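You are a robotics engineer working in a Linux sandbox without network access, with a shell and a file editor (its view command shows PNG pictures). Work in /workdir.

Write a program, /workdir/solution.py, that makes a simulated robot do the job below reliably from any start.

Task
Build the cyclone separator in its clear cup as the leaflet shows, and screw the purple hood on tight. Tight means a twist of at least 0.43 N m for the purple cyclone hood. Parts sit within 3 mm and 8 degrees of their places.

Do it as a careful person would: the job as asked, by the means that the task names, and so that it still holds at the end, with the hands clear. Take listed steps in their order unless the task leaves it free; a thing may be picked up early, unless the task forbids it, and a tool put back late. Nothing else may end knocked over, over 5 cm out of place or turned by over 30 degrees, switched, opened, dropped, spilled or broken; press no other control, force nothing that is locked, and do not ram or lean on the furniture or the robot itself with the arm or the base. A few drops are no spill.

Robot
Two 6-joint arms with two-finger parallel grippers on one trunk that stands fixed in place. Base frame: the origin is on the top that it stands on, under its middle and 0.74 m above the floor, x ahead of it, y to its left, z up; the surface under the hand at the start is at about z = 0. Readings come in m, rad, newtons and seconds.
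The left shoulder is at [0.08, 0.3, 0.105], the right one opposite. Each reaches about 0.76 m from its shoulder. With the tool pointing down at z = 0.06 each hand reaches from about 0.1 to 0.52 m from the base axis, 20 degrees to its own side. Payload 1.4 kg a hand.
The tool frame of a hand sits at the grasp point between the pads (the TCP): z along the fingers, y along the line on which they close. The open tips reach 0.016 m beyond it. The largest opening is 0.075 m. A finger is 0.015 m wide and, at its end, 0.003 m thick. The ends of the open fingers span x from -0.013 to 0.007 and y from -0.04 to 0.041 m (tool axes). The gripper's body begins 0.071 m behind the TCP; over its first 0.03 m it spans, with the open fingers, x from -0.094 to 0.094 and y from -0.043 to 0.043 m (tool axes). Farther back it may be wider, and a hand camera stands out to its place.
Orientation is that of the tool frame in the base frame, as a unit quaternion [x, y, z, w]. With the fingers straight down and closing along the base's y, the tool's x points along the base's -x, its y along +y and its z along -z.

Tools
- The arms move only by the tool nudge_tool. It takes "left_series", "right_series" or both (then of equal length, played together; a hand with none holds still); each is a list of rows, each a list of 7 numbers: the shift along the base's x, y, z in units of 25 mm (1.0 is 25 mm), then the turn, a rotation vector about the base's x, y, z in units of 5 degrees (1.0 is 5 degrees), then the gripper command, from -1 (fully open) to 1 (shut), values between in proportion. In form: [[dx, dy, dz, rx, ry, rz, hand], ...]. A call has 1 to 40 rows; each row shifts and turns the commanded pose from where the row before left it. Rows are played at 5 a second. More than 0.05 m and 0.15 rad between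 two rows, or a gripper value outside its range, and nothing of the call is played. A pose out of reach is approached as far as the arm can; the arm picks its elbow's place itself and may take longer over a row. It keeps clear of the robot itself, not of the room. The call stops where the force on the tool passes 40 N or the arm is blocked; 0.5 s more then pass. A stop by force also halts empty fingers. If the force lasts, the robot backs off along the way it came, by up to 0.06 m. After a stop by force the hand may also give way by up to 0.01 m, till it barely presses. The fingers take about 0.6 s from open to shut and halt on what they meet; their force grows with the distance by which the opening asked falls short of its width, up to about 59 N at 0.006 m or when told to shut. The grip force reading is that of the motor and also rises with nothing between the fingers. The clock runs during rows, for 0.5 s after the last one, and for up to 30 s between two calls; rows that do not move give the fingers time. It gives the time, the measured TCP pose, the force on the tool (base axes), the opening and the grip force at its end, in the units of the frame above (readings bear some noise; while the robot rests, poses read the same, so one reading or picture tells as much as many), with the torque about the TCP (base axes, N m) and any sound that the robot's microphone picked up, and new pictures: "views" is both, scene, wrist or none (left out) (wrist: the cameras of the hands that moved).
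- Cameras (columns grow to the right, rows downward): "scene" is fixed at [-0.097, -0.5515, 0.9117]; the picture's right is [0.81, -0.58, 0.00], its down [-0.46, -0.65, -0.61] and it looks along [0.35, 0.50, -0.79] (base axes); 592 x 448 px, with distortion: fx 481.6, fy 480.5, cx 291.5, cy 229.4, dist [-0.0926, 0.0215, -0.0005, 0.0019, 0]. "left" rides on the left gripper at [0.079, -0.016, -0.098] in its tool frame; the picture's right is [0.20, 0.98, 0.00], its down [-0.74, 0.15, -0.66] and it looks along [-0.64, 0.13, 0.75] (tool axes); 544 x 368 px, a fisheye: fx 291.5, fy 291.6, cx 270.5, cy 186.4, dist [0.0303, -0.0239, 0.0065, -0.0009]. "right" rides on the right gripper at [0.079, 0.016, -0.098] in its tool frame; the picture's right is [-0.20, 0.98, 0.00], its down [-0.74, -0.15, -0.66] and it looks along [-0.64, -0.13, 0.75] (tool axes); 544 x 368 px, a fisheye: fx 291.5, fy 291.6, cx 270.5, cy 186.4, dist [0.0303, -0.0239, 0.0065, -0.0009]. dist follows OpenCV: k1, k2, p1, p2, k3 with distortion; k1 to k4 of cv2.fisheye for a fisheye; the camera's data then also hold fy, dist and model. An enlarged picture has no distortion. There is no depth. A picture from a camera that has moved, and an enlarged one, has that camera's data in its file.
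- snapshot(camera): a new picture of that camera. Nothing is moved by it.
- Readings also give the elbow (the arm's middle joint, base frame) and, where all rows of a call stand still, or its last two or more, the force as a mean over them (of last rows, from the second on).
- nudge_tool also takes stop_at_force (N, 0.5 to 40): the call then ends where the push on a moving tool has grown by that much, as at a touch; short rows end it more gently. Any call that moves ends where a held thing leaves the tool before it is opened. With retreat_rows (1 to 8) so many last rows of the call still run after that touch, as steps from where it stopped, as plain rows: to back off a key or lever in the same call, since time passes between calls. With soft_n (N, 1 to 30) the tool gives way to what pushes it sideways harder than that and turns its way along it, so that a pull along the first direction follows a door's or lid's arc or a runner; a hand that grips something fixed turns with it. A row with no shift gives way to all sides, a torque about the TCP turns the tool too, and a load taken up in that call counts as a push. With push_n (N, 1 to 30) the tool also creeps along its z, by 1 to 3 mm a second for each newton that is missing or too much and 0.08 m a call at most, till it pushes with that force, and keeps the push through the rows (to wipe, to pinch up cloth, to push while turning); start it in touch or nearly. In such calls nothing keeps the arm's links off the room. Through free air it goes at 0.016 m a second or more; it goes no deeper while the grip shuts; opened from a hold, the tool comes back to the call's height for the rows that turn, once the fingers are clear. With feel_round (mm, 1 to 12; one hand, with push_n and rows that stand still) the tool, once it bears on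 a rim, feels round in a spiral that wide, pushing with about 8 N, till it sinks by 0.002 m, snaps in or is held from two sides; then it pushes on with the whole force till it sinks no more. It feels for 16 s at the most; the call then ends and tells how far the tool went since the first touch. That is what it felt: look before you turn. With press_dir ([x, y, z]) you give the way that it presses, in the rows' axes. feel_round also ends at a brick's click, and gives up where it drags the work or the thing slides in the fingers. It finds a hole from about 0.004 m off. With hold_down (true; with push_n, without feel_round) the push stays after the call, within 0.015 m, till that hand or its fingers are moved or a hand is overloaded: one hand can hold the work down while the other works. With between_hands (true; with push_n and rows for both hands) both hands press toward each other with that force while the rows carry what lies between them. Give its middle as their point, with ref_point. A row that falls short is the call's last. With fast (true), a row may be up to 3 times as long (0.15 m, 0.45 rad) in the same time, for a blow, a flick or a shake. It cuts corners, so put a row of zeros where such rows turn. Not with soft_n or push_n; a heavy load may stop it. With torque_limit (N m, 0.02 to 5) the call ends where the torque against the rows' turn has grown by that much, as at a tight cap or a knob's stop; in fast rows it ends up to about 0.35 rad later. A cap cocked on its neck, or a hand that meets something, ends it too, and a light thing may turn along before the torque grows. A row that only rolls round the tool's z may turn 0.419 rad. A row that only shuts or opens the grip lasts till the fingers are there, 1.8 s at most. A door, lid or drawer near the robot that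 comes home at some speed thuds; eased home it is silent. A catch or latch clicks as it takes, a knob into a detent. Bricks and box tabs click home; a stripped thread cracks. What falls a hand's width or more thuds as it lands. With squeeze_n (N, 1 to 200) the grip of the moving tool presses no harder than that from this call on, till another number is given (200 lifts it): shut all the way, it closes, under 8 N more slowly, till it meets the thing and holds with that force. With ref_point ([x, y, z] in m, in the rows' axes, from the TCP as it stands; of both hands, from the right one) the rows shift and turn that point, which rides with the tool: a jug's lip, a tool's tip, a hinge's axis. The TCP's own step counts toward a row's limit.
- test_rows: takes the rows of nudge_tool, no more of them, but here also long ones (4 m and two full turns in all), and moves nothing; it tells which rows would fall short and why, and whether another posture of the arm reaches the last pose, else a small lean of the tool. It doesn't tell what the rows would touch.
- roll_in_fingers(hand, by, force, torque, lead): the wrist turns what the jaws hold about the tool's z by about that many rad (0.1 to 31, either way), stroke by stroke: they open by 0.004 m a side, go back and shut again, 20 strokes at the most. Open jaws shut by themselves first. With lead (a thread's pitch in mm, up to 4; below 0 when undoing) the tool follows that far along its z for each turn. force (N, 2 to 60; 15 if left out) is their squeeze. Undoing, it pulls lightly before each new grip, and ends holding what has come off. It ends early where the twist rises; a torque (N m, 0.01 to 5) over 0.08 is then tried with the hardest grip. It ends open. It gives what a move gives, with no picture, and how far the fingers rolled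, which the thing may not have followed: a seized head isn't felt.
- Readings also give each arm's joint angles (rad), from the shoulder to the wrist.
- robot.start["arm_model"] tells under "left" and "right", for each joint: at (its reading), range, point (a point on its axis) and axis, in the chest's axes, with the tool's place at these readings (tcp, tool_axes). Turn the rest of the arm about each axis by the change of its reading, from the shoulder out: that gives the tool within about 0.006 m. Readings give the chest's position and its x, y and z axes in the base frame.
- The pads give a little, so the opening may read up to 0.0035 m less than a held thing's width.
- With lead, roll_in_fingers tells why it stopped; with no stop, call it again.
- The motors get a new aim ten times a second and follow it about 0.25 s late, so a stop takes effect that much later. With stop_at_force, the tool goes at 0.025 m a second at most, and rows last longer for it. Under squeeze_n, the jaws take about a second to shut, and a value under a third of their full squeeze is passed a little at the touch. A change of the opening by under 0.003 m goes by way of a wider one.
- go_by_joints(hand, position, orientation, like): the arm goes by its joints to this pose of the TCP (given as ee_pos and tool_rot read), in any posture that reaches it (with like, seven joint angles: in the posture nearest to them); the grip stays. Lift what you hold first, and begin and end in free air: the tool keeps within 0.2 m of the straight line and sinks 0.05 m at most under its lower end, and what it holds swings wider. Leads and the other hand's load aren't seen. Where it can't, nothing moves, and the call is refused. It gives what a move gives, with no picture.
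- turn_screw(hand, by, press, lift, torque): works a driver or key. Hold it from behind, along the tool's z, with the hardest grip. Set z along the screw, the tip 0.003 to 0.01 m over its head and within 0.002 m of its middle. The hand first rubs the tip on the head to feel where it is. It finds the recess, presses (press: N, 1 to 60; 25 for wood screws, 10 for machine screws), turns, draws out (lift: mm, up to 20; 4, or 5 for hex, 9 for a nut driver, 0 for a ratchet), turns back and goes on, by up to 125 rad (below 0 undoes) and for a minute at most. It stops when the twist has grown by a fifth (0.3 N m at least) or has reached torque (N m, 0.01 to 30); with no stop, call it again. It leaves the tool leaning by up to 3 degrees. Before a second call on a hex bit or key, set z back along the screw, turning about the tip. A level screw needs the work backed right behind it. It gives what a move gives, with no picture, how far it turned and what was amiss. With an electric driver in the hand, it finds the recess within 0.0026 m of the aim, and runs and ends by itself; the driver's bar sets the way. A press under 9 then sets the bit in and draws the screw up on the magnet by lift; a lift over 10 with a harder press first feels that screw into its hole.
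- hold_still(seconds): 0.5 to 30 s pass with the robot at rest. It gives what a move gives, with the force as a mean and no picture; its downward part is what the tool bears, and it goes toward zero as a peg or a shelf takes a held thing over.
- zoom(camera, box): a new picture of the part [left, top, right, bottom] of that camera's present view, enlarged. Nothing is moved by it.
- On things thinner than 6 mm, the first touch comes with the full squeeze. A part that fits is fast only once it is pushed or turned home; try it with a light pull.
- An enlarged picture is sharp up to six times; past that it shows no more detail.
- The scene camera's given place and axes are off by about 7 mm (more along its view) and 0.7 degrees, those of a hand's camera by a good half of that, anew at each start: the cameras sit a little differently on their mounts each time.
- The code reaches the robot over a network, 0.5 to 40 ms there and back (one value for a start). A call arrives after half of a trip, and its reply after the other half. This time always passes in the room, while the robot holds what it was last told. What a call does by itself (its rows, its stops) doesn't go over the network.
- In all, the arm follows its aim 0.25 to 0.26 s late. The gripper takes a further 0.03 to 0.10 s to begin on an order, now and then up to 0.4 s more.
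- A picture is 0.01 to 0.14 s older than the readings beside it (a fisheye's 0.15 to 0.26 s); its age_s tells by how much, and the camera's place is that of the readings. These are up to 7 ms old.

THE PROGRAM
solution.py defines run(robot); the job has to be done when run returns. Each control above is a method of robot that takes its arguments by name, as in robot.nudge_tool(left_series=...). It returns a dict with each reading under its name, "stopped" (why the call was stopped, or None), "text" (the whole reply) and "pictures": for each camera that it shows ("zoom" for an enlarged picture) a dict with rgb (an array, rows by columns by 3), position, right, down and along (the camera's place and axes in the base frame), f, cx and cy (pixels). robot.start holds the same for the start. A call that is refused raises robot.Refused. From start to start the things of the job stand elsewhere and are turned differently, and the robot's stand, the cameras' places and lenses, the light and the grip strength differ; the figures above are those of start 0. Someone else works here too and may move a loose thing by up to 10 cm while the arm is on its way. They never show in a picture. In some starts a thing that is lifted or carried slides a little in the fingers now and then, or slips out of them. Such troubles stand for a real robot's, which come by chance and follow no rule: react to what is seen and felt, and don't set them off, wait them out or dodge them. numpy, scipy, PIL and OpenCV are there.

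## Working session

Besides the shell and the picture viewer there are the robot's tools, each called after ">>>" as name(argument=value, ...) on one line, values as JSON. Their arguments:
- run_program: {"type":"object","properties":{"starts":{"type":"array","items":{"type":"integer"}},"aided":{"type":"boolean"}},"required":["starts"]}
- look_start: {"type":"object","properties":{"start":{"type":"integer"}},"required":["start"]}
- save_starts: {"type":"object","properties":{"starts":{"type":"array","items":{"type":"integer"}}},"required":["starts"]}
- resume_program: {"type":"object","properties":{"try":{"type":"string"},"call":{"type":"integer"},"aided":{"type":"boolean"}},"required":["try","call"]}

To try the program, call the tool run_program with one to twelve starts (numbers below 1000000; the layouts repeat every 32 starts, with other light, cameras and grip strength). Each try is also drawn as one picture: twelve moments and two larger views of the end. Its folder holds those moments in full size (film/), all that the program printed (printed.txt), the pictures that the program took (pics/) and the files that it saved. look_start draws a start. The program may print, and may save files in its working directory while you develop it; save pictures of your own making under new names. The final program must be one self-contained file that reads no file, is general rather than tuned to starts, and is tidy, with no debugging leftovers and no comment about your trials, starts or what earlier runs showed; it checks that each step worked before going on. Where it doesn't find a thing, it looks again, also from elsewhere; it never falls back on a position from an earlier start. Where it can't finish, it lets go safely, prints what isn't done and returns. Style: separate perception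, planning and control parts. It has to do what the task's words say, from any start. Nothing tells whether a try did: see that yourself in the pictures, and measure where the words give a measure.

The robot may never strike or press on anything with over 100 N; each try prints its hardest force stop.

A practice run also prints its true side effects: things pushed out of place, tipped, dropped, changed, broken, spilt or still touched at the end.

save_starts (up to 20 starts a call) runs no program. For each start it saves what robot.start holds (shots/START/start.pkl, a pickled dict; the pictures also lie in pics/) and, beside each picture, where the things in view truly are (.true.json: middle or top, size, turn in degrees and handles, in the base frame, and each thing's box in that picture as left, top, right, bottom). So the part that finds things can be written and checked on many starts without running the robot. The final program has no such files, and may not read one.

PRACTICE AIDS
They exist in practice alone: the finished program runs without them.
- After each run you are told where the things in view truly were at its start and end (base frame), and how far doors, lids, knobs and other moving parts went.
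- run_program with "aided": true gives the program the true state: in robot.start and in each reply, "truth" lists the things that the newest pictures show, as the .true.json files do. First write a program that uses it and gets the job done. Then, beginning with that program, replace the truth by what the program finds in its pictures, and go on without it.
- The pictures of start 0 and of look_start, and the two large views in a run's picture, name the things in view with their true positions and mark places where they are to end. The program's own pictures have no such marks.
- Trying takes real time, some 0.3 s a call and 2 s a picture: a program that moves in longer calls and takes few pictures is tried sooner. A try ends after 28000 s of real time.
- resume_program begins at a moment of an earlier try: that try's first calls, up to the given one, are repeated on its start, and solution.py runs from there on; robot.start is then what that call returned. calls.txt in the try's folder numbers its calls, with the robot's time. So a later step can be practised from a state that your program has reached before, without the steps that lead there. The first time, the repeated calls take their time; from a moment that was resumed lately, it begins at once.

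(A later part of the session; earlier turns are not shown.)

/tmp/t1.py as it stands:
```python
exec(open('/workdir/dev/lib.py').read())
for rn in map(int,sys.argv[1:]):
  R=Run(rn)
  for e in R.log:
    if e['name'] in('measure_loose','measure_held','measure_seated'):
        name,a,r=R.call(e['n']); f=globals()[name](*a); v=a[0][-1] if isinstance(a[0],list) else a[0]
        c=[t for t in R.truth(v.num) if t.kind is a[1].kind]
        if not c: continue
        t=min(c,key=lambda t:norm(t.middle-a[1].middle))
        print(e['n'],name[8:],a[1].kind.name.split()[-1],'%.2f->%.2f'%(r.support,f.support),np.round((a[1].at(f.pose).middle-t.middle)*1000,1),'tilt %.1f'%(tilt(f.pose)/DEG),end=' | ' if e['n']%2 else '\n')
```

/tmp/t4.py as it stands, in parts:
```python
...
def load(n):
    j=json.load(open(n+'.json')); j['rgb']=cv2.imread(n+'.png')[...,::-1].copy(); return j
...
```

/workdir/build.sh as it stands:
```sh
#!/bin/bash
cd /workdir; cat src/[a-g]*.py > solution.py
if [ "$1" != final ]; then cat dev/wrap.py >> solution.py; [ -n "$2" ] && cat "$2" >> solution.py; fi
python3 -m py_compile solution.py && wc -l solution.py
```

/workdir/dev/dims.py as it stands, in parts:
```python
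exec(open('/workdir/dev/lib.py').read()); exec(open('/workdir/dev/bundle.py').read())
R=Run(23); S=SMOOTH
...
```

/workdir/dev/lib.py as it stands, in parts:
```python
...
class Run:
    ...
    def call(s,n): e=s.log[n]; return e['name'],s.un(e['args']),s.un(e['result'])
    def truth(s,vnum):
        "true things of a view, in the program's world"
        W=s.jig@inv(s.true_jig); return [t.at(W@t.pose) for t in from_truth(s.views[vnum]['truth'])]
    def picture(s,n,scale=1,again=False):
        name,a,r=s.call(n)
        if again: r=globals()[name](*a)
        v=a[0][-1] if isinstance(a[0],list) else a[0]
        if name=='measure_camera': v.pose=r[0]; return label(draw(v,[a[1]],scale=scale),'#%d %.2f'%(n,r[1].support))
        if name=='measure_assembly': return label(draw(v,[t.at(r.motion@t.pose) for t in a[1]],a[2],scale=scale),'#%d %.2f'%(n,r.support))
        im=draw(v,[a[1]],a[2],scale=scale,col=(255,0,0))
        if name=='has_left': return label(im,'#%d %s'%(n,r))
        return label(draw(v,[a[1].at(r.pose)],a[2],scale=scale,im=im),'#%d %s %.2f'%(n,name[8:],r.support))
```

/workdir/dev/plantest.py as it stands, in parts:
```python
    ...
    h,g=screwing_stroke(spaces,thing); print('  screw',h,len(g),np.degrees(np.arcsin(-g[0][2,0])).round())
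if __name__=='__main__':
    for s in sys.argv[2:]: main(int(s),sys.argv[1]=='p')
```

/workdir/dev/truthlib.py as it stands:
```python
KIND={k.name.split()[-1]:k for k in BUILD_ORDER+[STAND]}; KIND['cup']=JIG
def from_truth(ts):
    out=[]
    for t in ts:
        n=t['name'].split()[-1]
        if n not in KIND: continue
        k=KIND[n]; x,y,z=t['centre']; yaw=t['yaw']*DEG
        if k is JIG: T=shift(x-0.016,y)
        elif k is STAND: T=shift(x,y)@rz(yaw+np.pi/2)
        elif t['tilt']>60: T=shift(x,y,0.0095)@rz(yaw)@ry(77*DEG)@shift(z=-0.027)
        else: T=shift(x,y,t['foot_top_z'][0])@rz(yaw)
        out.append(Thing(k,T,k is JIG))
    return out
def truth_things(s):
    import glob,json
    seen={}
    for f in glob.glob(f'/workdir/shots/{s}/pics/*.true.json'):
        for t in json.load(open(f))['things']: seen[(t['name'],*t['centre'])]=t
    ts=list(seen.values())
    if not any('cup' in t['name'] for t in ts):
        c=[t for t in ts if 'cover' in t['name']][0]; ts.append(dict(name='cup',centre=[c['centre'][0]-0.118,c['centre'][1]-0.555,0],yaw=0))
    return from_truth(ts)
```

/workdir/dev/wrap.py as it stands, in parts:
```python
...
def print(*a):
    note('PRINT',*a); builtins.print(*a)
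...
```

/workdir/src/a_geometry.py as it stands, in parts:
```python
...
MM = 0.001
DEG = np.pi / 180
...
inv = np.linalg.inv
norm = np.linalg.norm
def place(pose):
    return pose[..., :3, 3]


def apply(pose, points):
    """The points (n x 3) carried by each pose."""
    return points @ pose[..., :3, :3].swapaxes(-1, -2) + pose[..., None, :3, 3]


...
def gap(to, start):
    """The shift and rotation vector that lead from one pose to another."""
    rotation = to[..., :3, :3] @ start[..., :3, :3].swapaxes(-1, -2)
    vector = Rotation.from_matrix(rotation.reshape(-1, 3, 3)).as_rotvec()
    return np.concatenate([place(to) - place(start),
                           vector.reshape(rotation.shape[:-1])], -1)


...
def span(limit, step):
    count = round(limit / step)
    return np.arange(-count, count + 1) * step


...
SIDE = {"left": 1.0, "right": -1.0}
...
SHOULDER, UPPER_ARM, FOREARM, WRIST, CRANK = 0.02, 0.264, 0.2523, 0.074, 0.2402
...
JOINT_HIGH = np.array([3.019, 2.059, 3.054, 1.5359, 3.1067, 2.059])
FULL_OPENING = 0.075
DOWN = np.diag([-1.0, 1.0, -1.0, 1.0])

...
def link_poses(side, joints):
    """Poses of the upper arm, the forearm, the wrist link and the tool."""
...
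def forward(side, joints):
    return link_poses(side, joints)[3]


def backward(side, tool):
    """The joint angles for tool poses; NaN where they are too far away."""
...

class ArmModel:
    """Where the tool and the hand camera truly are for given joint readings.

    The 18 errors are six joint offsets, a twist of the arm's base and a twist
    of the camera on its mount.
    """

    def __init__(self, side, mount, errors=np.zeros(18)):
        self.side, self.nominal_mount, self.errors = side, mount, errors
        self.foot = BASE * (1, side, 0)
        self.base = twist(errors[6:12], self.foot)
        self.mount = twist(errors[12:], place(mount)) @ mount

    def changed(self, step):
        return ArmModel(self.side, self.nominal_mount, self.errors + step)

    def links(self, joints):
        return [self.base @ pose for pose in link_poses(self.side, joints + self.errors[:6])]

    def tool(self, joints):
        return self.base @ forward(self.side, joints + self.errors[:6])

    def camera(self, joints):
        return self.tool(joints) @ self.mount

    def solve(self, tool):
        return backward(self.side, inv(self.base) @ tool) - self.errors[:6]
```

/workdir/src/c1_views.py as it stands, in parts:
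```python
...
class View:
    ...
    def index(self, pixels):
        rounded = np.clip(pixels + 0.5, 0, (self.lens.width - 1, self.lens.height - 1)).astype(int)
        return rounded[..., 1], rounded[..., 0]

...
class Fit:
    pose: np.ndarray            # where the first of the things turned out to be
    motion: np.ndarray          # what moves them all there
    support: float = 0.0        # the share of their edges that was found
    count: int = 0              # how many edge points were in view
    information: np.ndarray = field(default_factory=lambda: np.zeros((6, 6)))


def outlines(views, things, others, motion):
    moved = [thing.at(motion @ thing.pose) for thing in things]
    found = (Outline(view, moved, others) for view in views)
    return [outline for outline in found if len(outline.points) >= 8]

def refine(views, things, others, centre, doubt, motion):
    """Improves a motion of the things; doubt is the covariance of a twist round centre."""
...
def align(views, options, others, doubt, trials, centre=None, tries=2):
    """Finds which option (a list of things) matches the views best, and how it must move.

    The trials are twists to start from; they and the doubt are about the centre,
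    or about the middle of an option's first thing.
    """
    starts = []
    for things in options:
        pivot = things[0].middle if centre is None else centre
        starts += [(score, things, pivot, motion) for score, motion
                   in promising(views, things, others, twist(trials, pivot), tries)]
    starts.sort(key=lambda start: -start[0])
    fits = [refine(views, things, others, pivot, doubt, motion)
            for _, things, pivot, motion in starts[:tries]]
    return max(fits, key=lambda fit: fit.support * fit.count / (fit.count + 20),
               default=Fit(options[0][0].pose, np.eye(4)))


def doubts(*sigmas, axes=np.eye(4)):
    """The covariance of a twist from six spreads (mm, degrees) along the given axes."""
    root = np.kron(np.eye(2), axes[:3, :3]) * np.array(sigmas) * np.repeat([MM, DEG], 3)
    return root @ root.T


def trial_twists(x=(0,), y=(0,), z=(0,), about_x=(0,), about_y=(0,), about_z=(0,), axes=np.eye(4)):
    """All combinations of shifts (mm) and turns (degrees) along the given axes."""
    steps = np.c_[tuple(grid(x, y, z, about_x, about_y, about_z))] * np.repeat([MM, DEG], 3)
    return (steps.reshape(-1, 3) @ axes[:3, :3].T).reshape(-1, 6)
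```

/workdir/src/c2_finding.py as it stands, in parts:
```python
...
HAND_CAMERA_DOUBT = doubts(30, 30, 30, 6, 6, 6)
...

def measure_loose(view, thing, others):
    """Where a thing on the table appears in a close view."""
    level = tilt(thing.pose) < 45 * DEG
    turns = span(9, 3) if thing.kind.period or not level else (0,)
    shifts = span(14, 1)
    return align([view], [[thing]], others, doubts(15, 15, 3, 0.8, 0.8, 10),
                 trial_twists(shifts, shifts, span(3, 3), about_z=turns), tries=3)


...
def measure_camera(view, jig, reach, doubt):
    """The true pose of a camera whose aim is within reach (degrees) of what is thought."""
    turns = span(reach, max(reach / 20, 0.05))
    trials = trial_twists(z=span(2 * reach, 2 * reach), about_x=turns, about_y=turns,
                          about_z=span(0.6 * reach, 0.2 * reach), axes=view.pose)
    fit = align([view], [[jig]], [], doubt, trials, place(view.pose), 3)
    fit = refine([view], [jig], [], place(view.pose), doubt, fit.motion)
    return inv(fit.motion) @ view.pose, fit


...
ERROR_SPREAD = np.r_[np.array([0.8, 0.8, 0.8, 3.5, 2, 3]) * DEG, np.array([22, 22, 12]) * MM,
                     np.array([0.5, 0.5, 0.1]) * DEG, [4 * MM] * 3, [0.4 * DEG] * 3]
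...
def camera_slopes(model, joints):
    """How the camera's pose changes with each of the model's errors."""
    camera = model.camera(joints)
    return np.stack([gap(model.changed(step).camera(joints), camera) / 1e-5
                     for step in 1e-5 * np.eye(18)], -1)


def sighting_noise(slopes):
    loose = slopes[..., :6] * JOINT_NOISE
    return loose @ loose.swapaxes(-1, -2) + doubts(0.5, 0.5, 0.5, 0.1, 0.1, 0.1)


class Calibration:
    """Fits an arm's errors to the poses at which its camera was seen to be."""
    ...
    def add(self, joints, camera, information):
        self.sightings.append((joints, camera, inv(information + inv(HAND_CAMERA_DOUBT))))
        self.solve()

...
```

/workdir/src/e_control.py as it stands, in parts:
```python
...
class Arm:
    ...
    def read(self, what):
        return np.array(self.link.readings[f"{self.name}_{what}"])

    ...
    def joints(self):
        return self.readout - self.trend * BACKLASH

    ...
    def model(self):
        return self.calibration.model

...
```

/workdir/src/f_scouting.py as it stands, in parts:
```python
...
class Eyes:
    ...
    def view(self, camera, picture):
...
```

View /tmp/m.png

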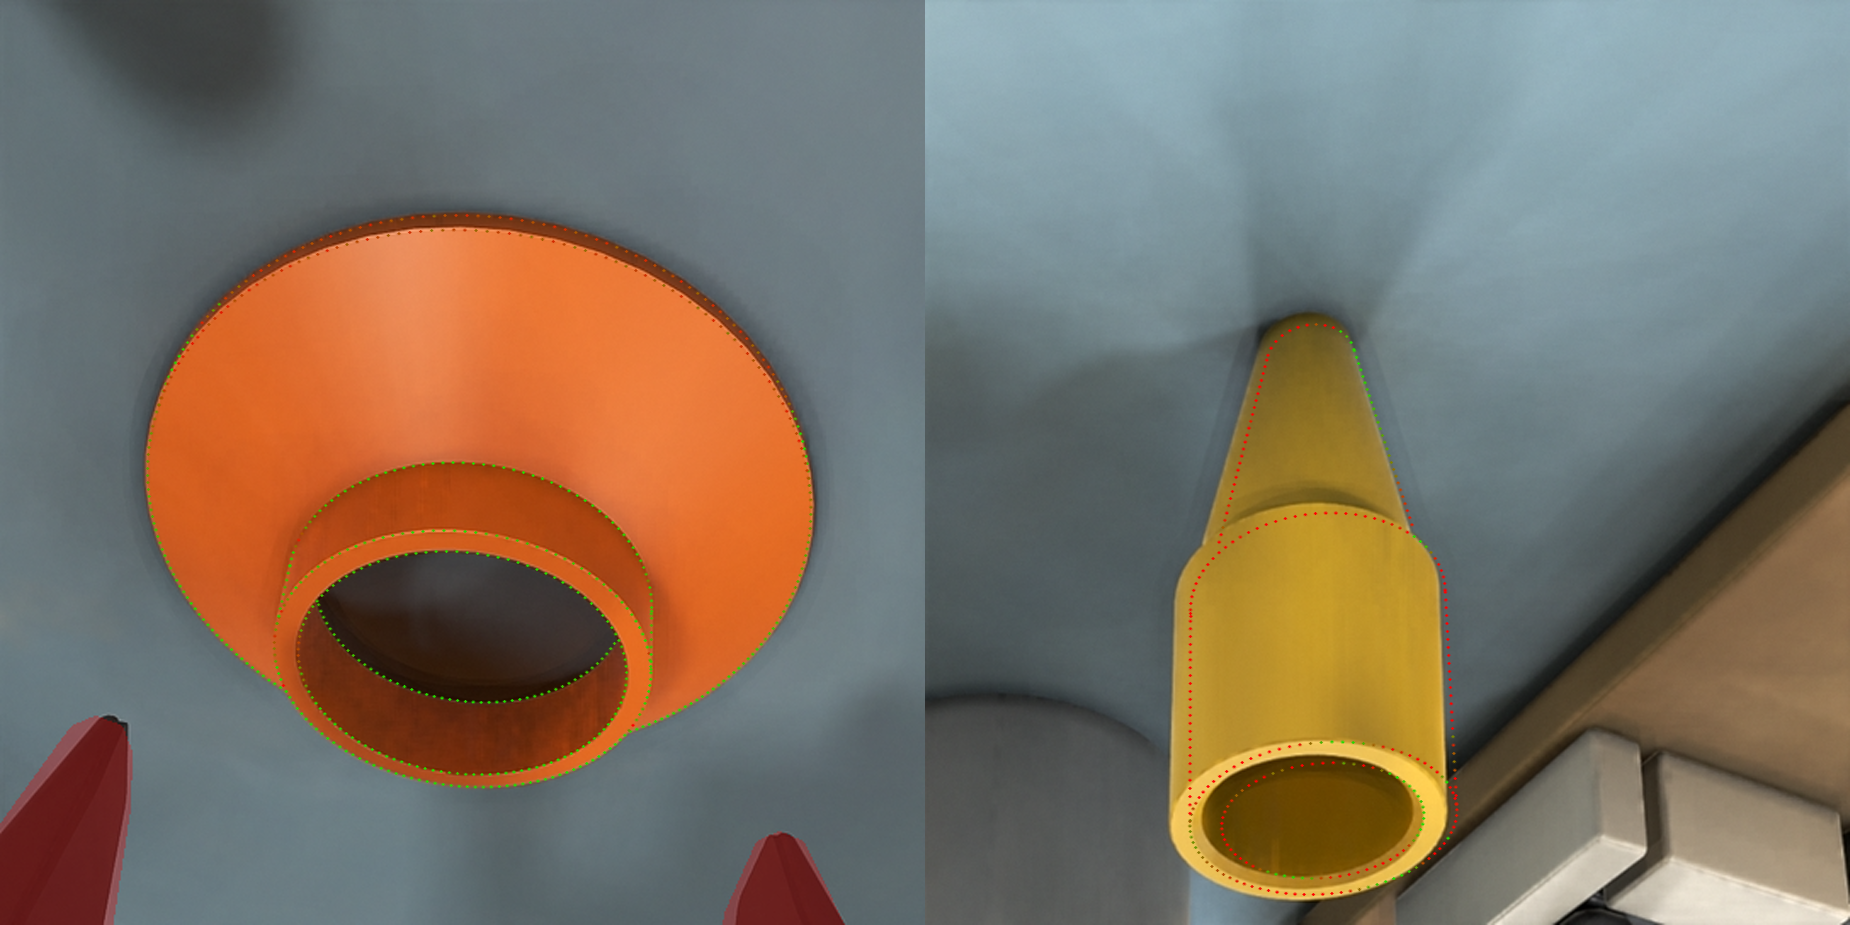

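```bash
cd /workdir; cat > dev/sag.py <<'EOF'
exec(open('/workdir/dev/lib.py').read())
from scipy.optimize import least_squares
def sightings(R):
    out={'left':[],'right':[]}
    for e in R.log:
        if e['name']=='measure_camera':
            _,a,r=R.call(e['n']); v=a[0]
            if v.info['camera']!='scene' and a[2]==0.5 and r[1].support>0.5: out[v.info['camera']].append((v.info['arms'][v.info['camera']],r[0],inv(r[1].information+inv(HAND_CAMERA_DOUBT)),a[1].middle,'jig'))
        if e['name']=='measure_loose':
            _,a,r=R.call(e['n']); v=a[0]; c=[t for t in R.truth(v.num) if t.kind is a[1].kind]
            t=min(c,key=lambda t:norm(t.middle-a[1].middle)); s=span(6,0.75)
            D=doubts(5,5,5,1,1,1); f=align([v],[[t]],a[2],D,trial_twists(s,s,span(9,3),axes=v.pose),place(v.pose),tries=6)
            f=refine([v],[t],a[2],place(v.pose),HAND_CAMERA_DOUBT if 0 else D,f.motion)
            if f.support>0.62 and f.count>150: out[v.info['camera']].append((v.info['arms'][v.info['camera']],inv(f.motion)@v.pose,inv(f.information+inv(HAND_CAMERA_DOUBT)),t.middle,t.kind.name[-4:]))
    return out
if __name__=='__main__':
    pickle.dump(sightings(Run(int(sys.argv[1]))),open('/tmp/sight%s.pkl'%sys.argv[1],'wb'))
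EOF
python3 dev/sag.py 23; cat > /tmp/s2.py <<'EOF'
exec(open('/workdir/dev/lib.py').read())
from scipy.optimize import least_squares
S=pickle.load(open('/tmp/sight23.pkl','rb'))
def torques(side,q):
    up,fo,wr,tool=link_poses(side,q); ms=[(1.5,apply(up,np.array([[0,0,0.13]]))[...,0,:]),(1.0,apply(fo,np.array([[0,0,0.12]]))[...,0,:]),(0.8,apply(wr,np.array([[0,0,0.05]]))[...,0,:]),(0.9,apply(tool,np.array([[-0.035,0,-0.1]]))[...,0,:])]
    out=np.zeros(q.shape)
    for j,(L,k) in enumerate(((up,0),(fo,1),(wr,2))):
        out[...,j+1]=sum((np.cross(p-place(L),(0,0,-9.81*m))*L[...,:3,1]).sum(-1) for m,p in ms[k:])
    return out
for h in ('right','left'):
    D=S[h]; q=np.array([d[0]['joints'] for d in D]); tr=np.array([d[0]['trend'] for d in D]); cams=np.array([d[1] for d in D]); cov=np.array([d[2] for d in D]); mids=np.array([d[3] for d in D])
    m0=ArmModel(SIDE[h],D[0][0]['mount'],D[-1][0]['errors']); tq=torques(SIDE[h],q)
    L=np.linalg.cholesky(inv(cov+sighting_noise(camera_slopes(m0,q))))
    def cam(x): return ArmModel(SIDE[h],D[0][0]['mount'],x[:18]).camera(q+tq*np.r_[0,x[18:21],0,0]*DEG+tr*x[21:27]*DEG)
    def seen(c): return np.array([apply(a@inv(b),m[None])[0]-m for a,b,m in zip(c,cams,mids)])*1000
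    print(h,len(D),'as calibrated: rms',np.sqrt((seen(m0.camera(q))**2).mean(0)),'torque range',tq.min(0)[1:4],tq.max(0)[1:4])
    for name,sg in (('plain',[1e-4]*9),('sag',[0.5,0.5,1]+[1e-4]*6),('trend',[1e-4]*3+[0.3]*6),('both',[0.5,0.5,1]+[0.3]*6)):
        sig=np.r_[ERROR_SPREAD,sg]
        r=least_squares(lambda z:np.r_[np.einsum('nji,nj->ni',L,gap(cam(z*sig),cams)).ravel(),z],np.r_[m0.errors/ERROR_SPREAD,np.zeros(9)],loss='soft_l1',f_scale=2)
        x=r.x*sig; sd=np.sqrt(np.diag(inv(r.jac.T@r.jac)))*sig
        print(' ',name,'cost %.0f'%r.cost,'rms',np.sqrt((seen(cam(x))**2).mean(0)),np.round(x[18:],2),'sd',np.round(sd[18:21],2)); 
        if name in('plain','both'): print('     ',np.round(x[:18]/np.r_[[DEG]*6,[MM]*3,[DEG]*3,[MM]*3,[DEG]*3],1))
EOF
python3 /tmp/s2.py
```

```text
right 24 as calibrated: rms [1.312 1.292 3.026] torque range [ 0.551  4.811 -0.413] [12.257  6.721  1.494]
  plain cost 102 rms [0.846 0.965 1.298] [ 0.  0.  0.  0. -0. -0.  0. -0. -0.] sd [0. 0. 0.]
      [ -0.4   0.2  -0.3   5.1   0.7   2.8  13.1 -18.6  -6.3  -0.   -0.2  -0.   -3.7  -2.8   7.1  -0.    0.    0.1]
  sag cost 91 rms [0.793 0.907 1.15 ] [ 0.04  0.04  0.26  0.   -0.   -0.    0.   -0.   -0.  ] sd [0.01 0.08 0.12]
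  trend cost 100 rms [0.826 0.951 1.251] [ 0.    0.    0.   -0.   -0.05 -0.02  0.05 -0.04 -0.02] sd [0. 0. 0.]
  both cost 81 rms [0.723 0.875 1.004] [ 0.06  0.02  0.41 -0.   -0.14 -0.02  0.09 -0.03 -0.06] sd [0.01 0.08 0.12]
      [ -0.4  -0.2  -0.2   4.9   0.7   2.7  13.3 -18.   -5.3  -0.   -0.3  -0.   -3.7  -2.8   7.6  -0.    0.    0.1]
left 29 as calibrated: rms [1.259 1.615 1.507] torque range [-2.84   4.33  -0.734] [11.369  6.325  1.196]
  plain cost 78 rms [0.997 0.847 0.768] [ 0.  0.  0.  0.  0. -0. -0. -0. -0.] sd [0. 0. 0.]
      [  0.3   0.4  -0.1   1.4  -1.4   2.3   8.3 -13.5  -5.   -0.1  -1.   -0.    3.3   2.   -2.1  -0.    0.6  -0.1]
  sag cost 51 rms [0.602 0.84  0.691] [ 0.03  0.02  0.39  0.   -0.   -0.   -0.   -0.   -0.  ] sd [0.01 0.05 0.07]
  trend cost 76 rms [0.922 0.792 0.792] [ 0.    0.    0.    0.02 -0.   -0.05 -0.05 -0.02 -0.02] sd [0. 0. 0.]
  both cost 47 rms [0.536 0.838 0.594] [ 0.04  0.    0.42  0.01 -0.07 -0.04 -0.02 -0.07 -0.05] sd [0.01 0.05 0.07]
      [  0.3   0.2   0.1   1.2  -1.5   2.2   8.7 -13.7  -3.8  -0.   -1.   -0.    3.5   2.   -1.4  -0.    0.5  -0.1]
```

```bash
cd /workdir; cat > /tmp/s3.py <<'EOF'
exec(open('/workdir/dev/lib.py').read())
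S=pickle.load(open('/tmp/sight23.pkl','rb')); R=Run(23)
tcps=[R.call(e['n'])[2] for e in R.log if e['name']=='measure_tcp']
def sag(q,k2,k3,k4):
    s=np.sin(np.cumsum(q[...,1:4],-1)-(0,CRANK,0))*(8.9,5.4,1.63); out=np.zeros(q.shape)
    out[...,1:4]=np.cumsum(s[...,::-1],-1)[...,::-1]*(k2,k3,k4)*DEG; return q+out
for h,tcp in zip(('right','left'),tcps):
    D=S[h]; q0=np.array([d[0]['joints'] for d in D]); cams=np.array([d[1] for d in D]); mids=np.array([d[3] for d in D])
    for k in ((0,0,0),(0.04,0.04,0.4),(0.04,0,0.4),(0.06,0.06,0.4),(0,0,0.4),(0.04,0.04,0)):
        q=sag(q0,*k); C=Calibration(ArmModel(SIDE[h],D[0][0]['mount'])); C.tcp=tcp
        for i in range(6): C.add(q[i],cams[i],inv(D[i][2]))
        e=np.array([apply(a@inv(b),m[None])[0]-m for a,b,m in zip(C.model.camera(q),cams,mids)])*1000
        print(h,k,'jig rms',np.sqrt((e[:6]**2).mean(0)),'parts mean',e[6:].mean(0),'rms',np.sqrt((e[6:]**2).mean(0)))
    print(np.round(q0[:6]/DEG)); 
EOF
python3 /tmp/s3.py
```

```text
right (0, 0, 0) jig rms [0.458 0.284 0.605] parts mean [ 0.133 -0.554  3.035] rms [1.492 1.483 3.476]
right (0.04, 0.04, 0.4) jig rms [0.652 0.28  0.817] parts mean [ 0.181 -0.148  2.288] rms [1.718 1.35  2.74 ]
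right (0.04, 0, 0.4) jig rms [0.649 0.262 0.854] parts mean [ 0.162 -0.116  2.288] rms [1.678 1.328 2.73 ]
right (0.06, 0.06, 0.4) jig rms [0.743 0.261 0.996] parts mean [-0.077 -0.036  2.002] rms [1.743 1.337 2.498]
right (0, 0, 0.4) jig rms [0.508 0.358 0.652] parts mean [ 0.687 -0.38   2.867] rms [1.798 1.493 3.33 ]
right (0.04, 0.04, 0) jig rms [0.633 0.254 0.857] parts mean [-0.371 -0.32   2.457] rms [1.566 1.376 2.93 ]
[[ 50. -36. 128.  50.  81. -14.]
 [ 50.  23.  69.  78.  73.  27.]
 [104. -25. 121.  61. 136.  63.]
 [ 53. -19.  98.  82.  60. -44.]
 [ 25. -36. 121.  68.  76.   7.]
 [ 71.  13.  57.  83.  87.  42.]]
left (0, 0, 0) jig rms [0.582 0.807 0.819] parts mean [-0.384  1.504  1.507] rms [1.382 1.766 1.639]
left (0.04, 0.04, 0.4) jig rms [0.694 0.873 0.852] parts mean [-1.19   1.321  0.473] rms [1.415 1.576 0.959]
left (0.04, 0, 0.4) jig rms [0.709 0.906 0.859] parts mean [-1.183  1.307  0.434] rms [1.415 1.57  0.908]
left (0.06, 0.06, 0.4) jig rms [0.698 0.689 0.721] parts mean [-1.603  1.156  0.171] rms [1.809 1.45  1.072]
left (0, 0, 0.4) jig rms [0.736 1.258 1.184] parts mean [-0.368  1.65   1.079] rms [0.825 1.943 1.323]
left (0.04, 0.04, 0) jig rms [0.587 0.522 0.574] parts mean [-1.202  1.177  0.901] rms [1.697 1.518 1.321]
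[[ 44.   1.  91.  76.  73.  15.]
 [-11. -42. 114.  78.  57. -73.]
 [ 53. -26. 111.  79.  84. -54.]
 [ 76.  18.  73.  84. 119.  66.]
 [ 87. -67. 130.  66. 102.  29.]
 [ 15. -27. 111.  82.  88.   6.]]
```

```bash
cd /workdir; python3 - <<'EOF'
s=open('src/a_geometry.py').read()
s=s.replace('''class ArmModel:
''','''def sag(joints):
    """How far the three lifting joints give under the arm's own weight."""
    levers = np.sin(np.cumsum(joints[..., 1:4], -1) - (0, CRANK, 0))
    return levers @ SAG


class ArmModel:
''')
s=s.replace('''FULL_OPENING = 0.075
''','''SAG = np.array([(0, 0.4, 0, 0, 0, 0), (0, 0.25, 0.2, 0, 0, 0), (0, 0.07, 0.07, 0.65, 0, 0)]) * DEG
FULL_OPENING = 0.075
''')
s=s.replace('''        return [self.base @ pose for pose in link_poses(self.side, joints + self.errors[:6])]

    def tool(self, joints):
        return self.base @ forward(self.side, joints + self.errors[:6])
''','''        true = joints + self.errors[:6] + sag(joints)
        return [self.base @ pose for pose in link_poses(self.side, true)]

    def tool(self, joints):
        return self.links(joints)[3]
''')
s=s.replace('''        return backward(self.side, inv(self.base) @ tool) - self.errors[:6]
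''','''        joints = backward(self.side, inv(self.base) @ tool) - self.errors[:6]
        return joints - sag(joints)
''')
open('src/a_geometry.py','w').write(s)
s=open('src/c1_views.py').read()
old=s[s.index('    fits = [refine(views, things, others, pivot, doubt, motion)'):s.index('def doubts')]
s=s.replace(old,'''    best = Fit(options[0][0].pose, np.eye(4))
    for _, things, pivot, motion in starts[:tries]:
        fit = refine(views, things, others, pivot, doubt, motion)
        if fit.worth > 0.7 * best.worth:
            again = refine(views, things, others, pivot, doubt, fit.motion)
            best = max(best, fit, again, key=lambda fit: fit.worth)
    return best


''')
s=s.replace('''np.zeros((6, 6)))

''','''np.zeros((6, 6)))

    @property
    def worth(self):
        return self.support * self.count / (self.count + 20)

''',1)
open('src/c1_views.py','w').write(s)
s=open('src/c2_finding.py').read()
s=s.replace("trial_twists(shifts, shifts, span(3, 3), about_z=turns), tries=3)","trial_twists(shifts, shifts, span(6, 3), about_z=turns), tries=4)")
s=s.replace("doubts(15, 15, 3, 0.8, 0.8, 10)","doubts(15, 15, 3.5, 0.8, 0.8, 10)")
s=s.replace('''    fit = refine([view], [jig], [], place(view.pose), doubt, fit.motion)
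''','')
open('src/c2_finding.py','w').write(s)
EOF
time python3 /tmp/t1.py 22 23 | tr '|' '\n' | awk '{split($4,a,"->"); if (a[2]<0.7) print}'; ./build.sh dev
```

```text
 71 loose skirt 0.52->0.66 [1.3 3.2 1.2] tilt 0.7 
39 loose tube 0.40->0.47 [-0.5  0.9  2.3] tilt 0.3 
49 loose shroud 0.47->0.61 [-0.3  0.4  0.3] tilt 0.4 
59 loose cone 0.55->0.68 [ 0.2 -1.4  2.3] tilt 0.3 
 60 loose cone 0.39->0.63 [1.5 3.  6.2] tilt 0.8
61 loose cone 0.62->0.69 [-0.8 -0.6  1.7] tilt 0.4 
65 loose cone 0.42->0.69 [-1.8  3.2  1.2] tilt 0.5 
 66 loose cone 0.56->0.69 [-3.   0.2  1.1] tilt 0.6
69 loose disc 0.52->0.60 [-1.5  1.8  4.6] tilt 0.8 
 78 loose hood 0.19->0.66 [-0.5 -0.2  1.4] tilt 0.2
79 loose hood 0.35->0.65 [ 0.1 -2.2  4. ] tilt 0.5 
 80 loose hood 0.36->0.69 [1.  0.9 5.6] tilt 0.3
81 loose hood 0.27->0.62 [ 2.1 -0.4  4.6] tilt 0.4 
 
2301 solution.py
real	0m16.287s
user	0m16.889s
sys	0m0.549s
```

>>> run_program(starts=[32], aided=true)

```text
start 32: the program ran to its end; ended at 535 s after 525 calls; force stops 0; side effects: none; picture: runs/024_start32/film.png
truly, at the start (base frame, m): grey dust tube middle [0.443, 0.103, 0.034], turned 120.0 degrees; orange dust skirt middle [0.258, 0.349, 0.014], turned 76.0 degrees; mesh shroud middle [0.442, 0.268, 0.025], turned 62.0 degrees; white cone deck middle [0.455, 0.441, 0.01], turned 142.0 degrees; yellow cyclone cone middle [0.076, -0.092, 0.027], turned 170.0 degrees; yellow cyclone cone middle [0.217, 0.243, 0.027], turned 12.0 degrees; yellow cyclone cone middle [0.13, 0.036, 0.027], turned -100.0 degrees; yellow cyclone cone middle [0.346, -0.145, 0.027], turned 173.0 degrees; yellow cyclone cone middle [0.172, -0.335, 0.027], turned -73.0 degrees; yellow cyclone cone middle [0.445, 0.02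, 0.027], turned 63.0 degrees; blue vortex disc middle [0.427, -0.1, 0.018], turned -90.0 degrees; small pleated cartridge middle [0.301, -0.335, 0.015], turned 140.0 degrees; purple cyclone hood middle [0.489, -0.269, 0.053], turned -121.0 degrees; cone stand middle [0.282, -0.13, 0.02], turned -90.0 degrees; clear cyclone cup middle [0.308, 0.065, 0.049], turned -90.0 degrees; cyclone leaflet middle [0.636, 0.065, 0.133], turned -90.0 degrees
truly, at the end (base frame, m): grey dust tube middle [0.293, 0.065, 0.048], turned 109.0 degrees; orange dust skirt middle [0.293, 0.064, 0.059], turned 4.0 degrees; mesh shroud middle [0.293, 0.065, 0.084], turned 9.0 degrees; white cone deck middle [0.294, 0.066, 0.102], turned 89.0 degrees; yellow cyclone cone middle [0.264, 0.084, 0.095], turned -145.0 degrees; yellow cyclone cone middle [0.294, 0.1, 0.095], turned -19.0 degrees; yellow cyclone cone middle [0.294, 0.031, 0.095], turned -111.0 degrees; yellow cyclone cone middle [0.325, 0.083, 0.095], turned 152.0 degrees; blue vortex disc middle [0.294, 0.065, 0.131], turned -90.0 degrees; purple cyclone hood middle [0.292, 0.065, 0.132], turned -164.0 degrees; bearing block middle [0.247, 0.588, 0.022], turned -90.0 degrees; red comb middle [0.302, 0.62, 0.024], turned -90.0 degrees; comb board middle [0.272, 0.62, 0.011], turned -90.0 degrees; clear turbo brush cover middle [0.426, 0.62, 0.029], turned -90.0 degrees; cone stand middle [0.282, -0.13, 0.02], turned -90.0 degrees
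end; to do: 0 real 1814
```

```bash
cd /workdir; grep -E 'measure_(loose|held|seated|assembly)|PRINT|== |>>' runs/024_start32/notes.txt | sed 's/measure_//; s/ v[0-9]* [0-9.]*s//; s/ real / r/' | cut -c1-150 | tail -n +4
```

```text
  64.4 == choose_move 1s r125 GREY DUST TUBE left cost 0.3 pitch 20 final True[28 26 86 47 90 -4][46 3 111 44 91 -1]
  73.8 #51 loose tube sup 0.80 n 415 moved [-0.4 0.2 -1.2 0.4 -0.1 -0.0] err[1.0 1.1 -1.6] tilt 0.3/0 true[443 103 34]
  79.5 #53 held tube sup 0.76 n 373 moved [-0.8 0.3 1.0 -1.5 1.0 0.0] err[0.0 0.7 0.9] tilt 1.9/2 true[443 106 53]
  84.7 #54 held tube sup 0.80 n 374 moved [0.0 0.0 -0.1 0.0 0.0 0.0] err[-0.3 0.5 -0.1] tilt 0.2/0 true[293 64 75]
  84.7 #55 assembly sup 0.75 n 524 top moves [-0.2 0.2 -0.3] [0.1 -0.1 -0.0]
  89.6 == lower 7s r156 True z 0.5
  93.3 #56 assembly sup 0.72 n 612 top moves [0.3 0.5 0.7] [0.1 -0.2 0.1]
  93.3 #57 seated tube sup 0.83 n 198 moved [0.3 -0.7 0.4 0.1 0.1 0.0] err[1.1 0.6 0.6] tilt 0.2/0 true[292 64 48]
  93.3 == choose_move 1s r167 ORANGE DUST SKIRT left cost 0.4 pitch 20 final True[-11 -23 143 40 98 16][46 3 111 44 91 -1]
  97.6 #71 loose skirt sup 0.83 n 646 moved [-1.5 1.9 1.1 0.6 0.1 0.0] err[-0.5 2.4 1.0] tilt 0.6/0 true[258 349 14]
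 102.7 #73 held skirt sup 0.83 n 557 moved [0.8 -0.9 0.4 -0.2 -0.1 -0.0] err[-0.6 1.4 1.5] tilt 0.5/0 true[258 349 40]
 108.5 #74 held skirt sup 0.82 n 557 moved [0.0 -0.0 0.0 -0.1 -0.0 0.0] err[0.6 -0.3 1.0] tilt 0.1/0 true[291 65 109]
 108.5 #75 assembly sup 0.72 n 395 top moves [0.4 0.1 0.3] [0.0 -0.1 0.0]
 115.1 == lower 9s r202 True z -0.6
 118.8 #76 assembly sup 0.71 n 669 top moves [-0.2 -0.1 0.6] [-0.0 -0.1 -0.0]
 118.8 #77 seated skirt sup 0.78 n 322 moved [0.7 -0.8 0.3 0.0 0.0 -0.0] err[-0.5 0.0 0.8] tilt 0.0/0 true[293 64 59]
 118.8 == choose_move 1s r213 MESH SHROUD left cost 0.1 pitch 20 final True[-2 13 107 40 96 10][37 0 107 52 93 5]
 122.8 #90 loose shroud sup 0.74 n 790 moved [-1.2 0.2 -0.5 0.5 0.1 0.0] err[0.1 1.9 -0.4] tilt 0.5/0 true[442 268 25]
 127.7 #92 held shroud sup 0.77 n 687 moved [-1.1 -0.2 -0.1 -0.2 0.0 0.0] err[0.5 0.6 -0.2] tilt 1.2/1 true[438 269 44]
 133.7 #93 held shroud sup 0.78 n 677 moved [2.6 -0.9 -1.4 -0.9 -2.8 0.0] err[-0.6 -0.1 1.6] tilt 2.8/3 true[292 65 118]
 133.7 #94 assembly sup 0.70 n 489 top moves [-0.5 -0.6 0.3] [-0.1 -0.0 -0.2]
 141.4 == lower 9s r247 True z 0.3
 145.1 #95 assembly sup 0.63 n 594 top moves [-0.1 -0.4 0.7] [0.6 0.1 0.0]
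 145.1 #96 seated shroud sup 0.73 n 691 moved [-0.5 -0.5 -0.1 -0.5 -0.3 -0.0] err[-0.5 -0.2 0.6] tilt 0.2/0 true[292 64 84]
 145.1 == choose_move 0s r259 WHITE CONE DECK left cost 0.3 pitch 20 final True[-19 25 97 37 92 -0][47 3 103 54 96 14]
 149.2 #108 loose deck sup 0.81 n 833 moved [-1.2 -0.1 0.5 0.6 0.1 -0.1] err[0.1 1.7 0.4] tilt 0.5/0 yaw -0.3 true[455 441 10]
 154.1 #110 held deck sup 0.76 n 711 moved [0.1 -0.2 -0.2 0.1 0.1 -0.1] err[-0.3 1.0 1.4] tilt 0.8/1 yaw -0.4 true[454 441 31]
 160.9 #111 held deck sup 0.74 n 710 moved [-0.0 0.0 -0.0 0.1 -0.0 -0.0] err[-0.0 0.2 1.2] tilt 0.2/0 yaw -0.1 true[292 64 129]
 160.9 #112 assembly sup 0.63 n 873 top moves [0.0 -0.3 1.0] [0.4 -0.2 -0.0]
 165.1 == lower 6s r291 True z 0.3
 168.8 #113 assembly sup 0.59 n 1049 top moves [0.9 0.2 1.1] [0.5 -0.2 0.0]
 168.8 #114 seated deck sup 0.80 n 519 moved [-0.3 -0.6 -0.0 -0.4 -0.0 -0.0] err[0.4 0.9 1.0] tilt 0.3/0 yaw -0.0 true[292 63 102]
 168.8 == choose_move 1s r305 YELLOW CYCLONE CONE left cost 0.2 pitch 25 final True[76 -12 131 35 91 -0][47 5 99 52 79 -28]
 173.0 #125 loose cone sup 0.72 n 373 moved [-1.0 -1.8 1.8 -0.2 0.1 -0.0] err[-0.3 -0.8 1.7] tilt 0.1/0 true[130 36 27]
 179.4 #127 held cone sup 0.65 n 283 moved [0.0 0.8 0.1 0.3 0.1 -0.0] err[0.8 -1.0 2.5] tilt 0.2/0 true[130 36 54]
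 184.1 #128 held cone sup 0.64 n 281 moved [0.0 0.2 0.1 0.0 0.1 0.0] err[0.0 -0.6 0.7] tilt 0.3/0 true[293 31 130]
 184.1 #129 assembly sup 0.65 n 904 top moves [-0.8 -1.9 0.9] [-0.0 -0.1 0.0]
 189.8 == lower 10s r337 True z -0.7
 193.6 #130 assembly sup 0.66 n 1002 top moves [-0.9 -2.2 1.2] [-0.3 0.0 0.1]
 193.6 #131 seated cone sup 0.82 n 92 moved [-0.0 -1.8 -1.2 -0.1 -0.1 0.0] err[-0.3 -1.9 0.2] tilt 0.4/0 true[292 28 95]
 193.6 == choose_move 1s r353 YELLOW CYCLONE CONE left cost 0.2 pitch 20 final True[88 18 98 43 90 -3][49 -4 108 56 97 16]
 197.6 #141 loose cone sup 0.62 n 373 moved [-1.2 -1.4 0.8 0.5 0.3 0.0] err[-1.0 -1.5 0.9] tilt 0.6/0 true[76 -92 27]
 204.7 #143 held cone sup 0.71 n 222 moved [-0.4 0.6 1.7 -0.6 -1.0 -0.0] err[-1.1 -1.0 2.4] tilt 0.7/1 true[75 -91 51]
 209.9 #144 held cone sup 0.63 n 287 moved [0.6 -0.5 -0.6 -0.2 -0.2 0.0] err[0.5 0.8 0.1] tilt 0.7/1 true[263 82 133]
 209.9 #145 assembly sup 0.62 n 1354 top moves [0.1 -0.4 0.9] [0.5 -0.0 0.3]
 216.9 == lower 10s r389 True z -0.5
 220.6 #146 assembly sup 0.61 n 1449 top moves [0.1 -0.8 1.5] [0.4 -0.1 0.1]
 220.6 #147 seated cone sup 0.78 n 128 moved [1.4 -1.6 -1.3 -0.5 -0.4 -0.0] err[1.4 0.5 0.2] tilt 0.5/0 true[262 80 95]
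 220.6 == choose_move 5s r408 YELLOW CYCLONE CONE left cost 1.2 pitch 25 final True[34 35 74 50 75 -40][46 7 96 63 112 56]
 224.4 #156 loose cone sup 0.71 n 373 moved [-0.3 -0.1 -1.4 0.2 0.0 -0.0] err[-1.2 -1.4 -1.7] tilt 0.2/0 true[445 20 27]
 231.5 #158 held cone sup 0.65 n 282 moved [1.6 1.0 0.6 -0.1 0.5 0.0] err[-0.8 -0.4 0.6] tilt 0.8/1 true[446 20 48]
 239.1 #159 held cone sup 0.65 n 282 moved [-0.1 -0.0 -0.1 -0.0 0.2 -0.0] err[0.3 1.6 0.7] tilt 0.3/1 true[323 81 134]
 239.1 #160 assembly sup 0.64 n 876 top moves [0.2 -0.3 1.0] [0.7 -0.0 0.2]
 244.8 == lower 13s r449 True z -0.5
 248.5 #161 assembly sup 0.59 n 1033 top moves [0.5 -0.3 0.9] [0.8 -0.1 0.1]
 248.5 #162 seated cone sup 0.82 n 103 moved [0.9 -0.4 -0.9 -0.3 -0.5 -0.0] err[1.4 1.9 0.3] tilt 0.9/0 true[322 80 95]
 248.5 == choose_move 1s r467 YELLOW CYCLONE CONE left cost 7.8 pitch 30 final True[36 -40 146 53 114 45][34 -4 109 56 66 -55]
 251.9 #170 loose cone sup 0.72 n 257 moved [1.3 1.4 1.3 0.0 0.0 0.0] err[1.0 1.6 1.7] tilt 0.1/0 true[217 243 27]
 259.4 #172 held cone sup 0.66 n 302 moved [-1.5 -0.3 -0.2 -1.2 -0.0 0.0] err[0.4 0.8 1.8] tilt 0.9/1 true[216 245 51]
 263.9 #173 held cone sup 0.65 n 304 moved [0.1 0.0 -0.1 0.1 -0.1 -0.0] err[0.7 0.2 0.5] tilt 0.4/0 true[291 99 130]
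 263.9 #174 assembly sup 0.55 n 1394 top moves [0.4 -0.4 0.4] [0.3 -0.2 0.3]
 269.8 == lower 12s r503 True z -0.2
 273.6 #175 assembly sup 0.55 n 1586 top moves [1.4 -0.6 1.6] [0.1 -0.4 0.6]
 273.6 #176 seated cone sup 0.77 n 142 moved [1.4 -0.6 -0.6 0.0 -0.3 -0.0] err[2.6 0.4 1.1] tilt 0.7/0 true[292 98 95]
 273.6 == choose_move 1s r522 YELLOW CYCLONE CONE right cost 10.5 pitch 45 final True[42 -14 140 13 117 30][71 1 110 27 117 30]
 281.2 #183 loose cone sup 0.65 n 181 moved [0.5 -0.4 1.7 0.1 -0.5 0.0] err[0.3 -1.3 1.7] tilt 0.6/0 true[346 -145 27]
 288.5 #185 held cone sup 0.73 n 265 moved [-1.8 -0.4 -0.3 -0.2 2.8 -0.0] err[0.3 -1.3 1.8] tilt 2.5/1 true[345 -145 50]
 295.0 #186 held cone sup 0.71 n 312 moved [0.1 0.1 -0.0 -0.0 0.0 0.0] err[0.3 -0.9 -0.3] tilt 0.1/2 true[262 49 134]
 295.0 #187 assembly sup 0.58 n 1245 top moves [0.0 -2.4 0.2] [-0.1 -0.1 -0.0]
 300.7 == lower 10s r561 True z -0.2
 304.5 #188 assembly sup 0.60 n 1542 top moves [1.2 -2.1 1.8] [-0.1 -0.1 -0.4]
 304.5 #189 seated cone sup 0.75 n 142 moved [1.2 1.2 -0.0 0.3 -0.5 0.0] err[1.1 -0.9 1.8] tilt 0.6/0 true[263 48 95]
 304.5 == choose_move 2s r580 YELLOW CYCLONE CONE right cost 19.0 pitch 15 final True[-18 -46 146 65 99 38][55 30 64 65 88 -8]
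 310.4 #195 loose cone sup 0.69 n 367 moved [0.7 -1.0 0.9 0.0 -0.0 0.0] err[2.3 -1.8 0.8] tilt 0.2/0 true[172 -335 27]
 316.6 #197 held cone sup 0.63 n 286 moved [0.7 -0.0 1.1 0.2 -1.0 -0.0] err[2.8 -1.6 1.8] tilt 0.8/1 true[171 -335 51]
 324.4 #198 held cone sup 0.62 n 290 moved [-0.1 -0.3 0.1 -0.3 0.0 -0.0] err[-1.2 1.1 0.4] tilt 0.4/1 true[322 47 134]
 324.4 #199 assembly sup 0.56 n 1406 top moves [0.7 1.3 -0.2] [0.2 0.4 -0.5]
 331.7 == lower 16s r625 True z 0.9
 335.2 #200 assembly sup 0.57 n 1509 top moves [-0.1 0.7 1.2] [0.1 0.4 -0.2]
 335.2 #201 seated cone sup 0.78 n 134 moved [0.8 1.6 -0.3 0.7 -0.6 -0.0] err[-0.3 1.8 0.7] tilt 0.8/0 true[323 48 95]
 335.2 == choose_move 1s r639 BLUE VORTEX DISC right cost 0.4 pitch 20 final True[29 22 98 35 84 -17][60 25 67 63 94 12]
 338.6 #206 loose disc sup 0.72 n 557 moved [-4.2 -0.8 2.2 0.2 0.2 0.2] err[-1.1 0.5 1.0] tilt 0.1/0 yaw 0.1 true[427 -100 18]
 343.4 #208 held disc sup 0.72 n 436 moved [-0.0 0.1 0.5 0.1 -0.2 -0.1] err[-0.8 0.4 1.9] tilt 0.7/1 yaw 0.0 true[425 -100 37]
 349.1 #209 held disc sup 0.69 n 436 moved [-0.0 -0.1 0.0 -0.1 -0.0 -0.0] err[-0.5 -0.5 1.2] tilt 0.7/1 yaw -0.0 true[291 65 142]
 349.1 #210 assembly sup 0.61 n 652 top moves [0.2 -0.9 0.4] [-0.3 0.2 -0.2]
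 356.0 == lower 22s r683 True z 0.4
 359.8 #211 assembly sup 0.67 n 556 top moves [0.7 -0.5 1.5] [-0.1 -0.1 0.4]
 359.8 #212 seated disc sup 0.71 n 557 moved [1.6 0.2 0.1 0.0 0.0 -0.7] err[0.2 -0.1 1.6] tilt 0.1/0 yaw -0.4 true[294 65 131]
 359.8 == choose_move 0s r708 SMALL PLEATED CARTRIDGE right cost 1.3 pitch 25 final True[0 -6 132 50 114 87][59 19 75 55 89 -3]
 365.8 #216 loose cartridge sup 0.75 n 594 moved [-0.6 -1.7 2.5 -0.4 -0.3 -0.0] err[1.0 -2.4 2.5] tilt 0.5/0 true[301 -335 15]
 370.8 #218 held cartridge sup 0.70 n 524 moved [-1.1 -0.1 0.1 -0.1 0.1 -0.0] err[1.0 -2.1 3.4] tilt 0.8/0 true[302 -335 41]
 379.4 #219 held cartridge sup 0.70 n 519 moved [-0.4 -1.0 0.0 -1.0 0.2 0.0] err[-1.7 0.4 0.9] tilt 1.6/2 true[293 62 167]
 379.4 #220 assembly sup 0.53 n 800 top moves [0.1 0.2 0.5] [-0.0 0.7 -0.5]
 386.0 == lower 28s r768 True z 0.8
 389.8 #221 assembly sup 0.50 n 840 top moves [1.6 1.2 1.1] [0.1 0.1 -0.2]
 389.8 #222 seated cartridge sup 0.73 n 439 moved [0.7 0.7 -0.1 0.2 -0.1 -0.0] err[-0.7 0.7 1.0] tilt 0.2/0 true[295 66 141]
 389.8 == choose_move 0s r791 PURPLE CYCLONE HOOD right cost 0.5 pitch 25 final True[4 16 92 42 91 1][62 24 60 69 102 27]
 393.9 #225 loose hood sup 0.66 n 452 moved [0.4 1.5 2.4 0.1 0.2 -0.0] err[0.6 0.4 1.5] tilt 0.3/0 true[489 -269 53]
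 398.7 #227 held hood sup 0.61 n 375 moved [0.3 0.1 1.0 -0.2 -0.3 0.0] err[-0.0 1.0 2.5] tilt 1.1/1 true[485 -270 76]
 405.9 #228 held hood sup 0.56 n 385 moved [0.3 -0.2 -0.2 -0.3 0.0 0.0] err[-0.7 0.6 -0.4] tilt 0.4/0 true[292 63 170]
 405.9 #229 assembly sup 0.00 n 0 top moves [0.0 0.0 0.0] [0.0 0.0 0.0]
 412.4 == lower 31s r850 True z 0.5
 416.1 #230 assembly sup 0.00 n 0 top moves [0.0 0.0 0.0] [0.0 0.0 0.0]
 416.1 #231 seated hood sup 0.60 n 420 moved [-0.1 -0.9 0.7 -0.1 -0.2 -0.0] err[-0.2 -0.7 1.2] tilt 0.2/0 true[292 65 138]
```

View /workdir/runs/024_start32/film.png

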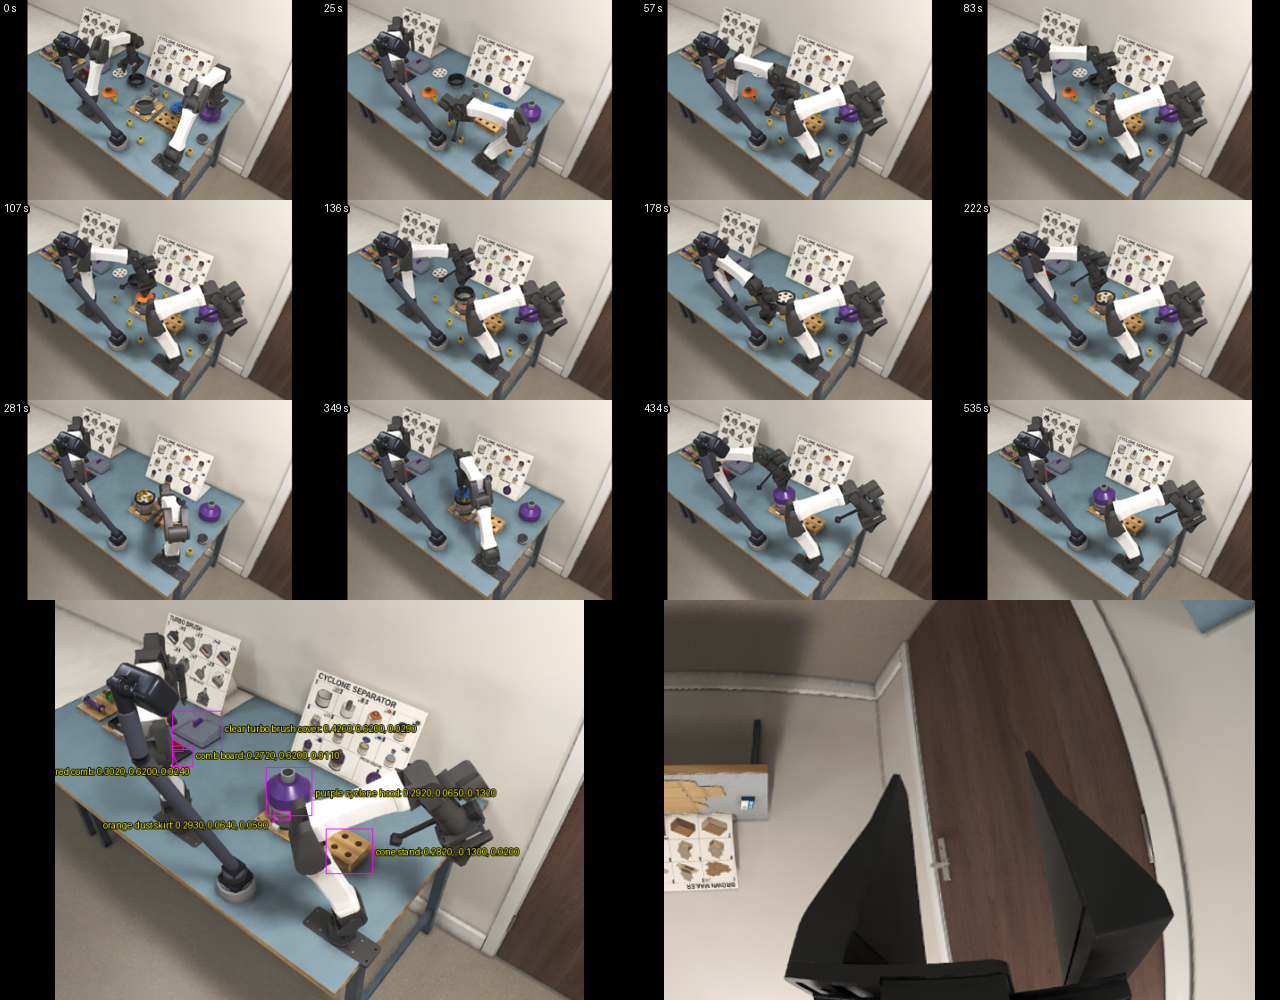

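```bash
cd /workdir; sed -n '/#231/,$p' runs/024_start32/notes.txt | cut -c1-140 | awk '{$2=$2; print}' | sed 's/ err \[[^]]*\]//' | paste - - | column -t -s$'\t' | cut -c1-170; tail -3 runs/024_start32/calls.txt | cut -c1-300; ls runs/024_start32
```

```text
523 531.4 s nudge_tool
524 531.4 s test_rows
525 534.9 s nudge_tool
calls.txt
dbg
film
film.png
log.pkl
moves.pkl
notes.txt
pics
printed.txt
solution.py
views.pklbash: column: command not found
```

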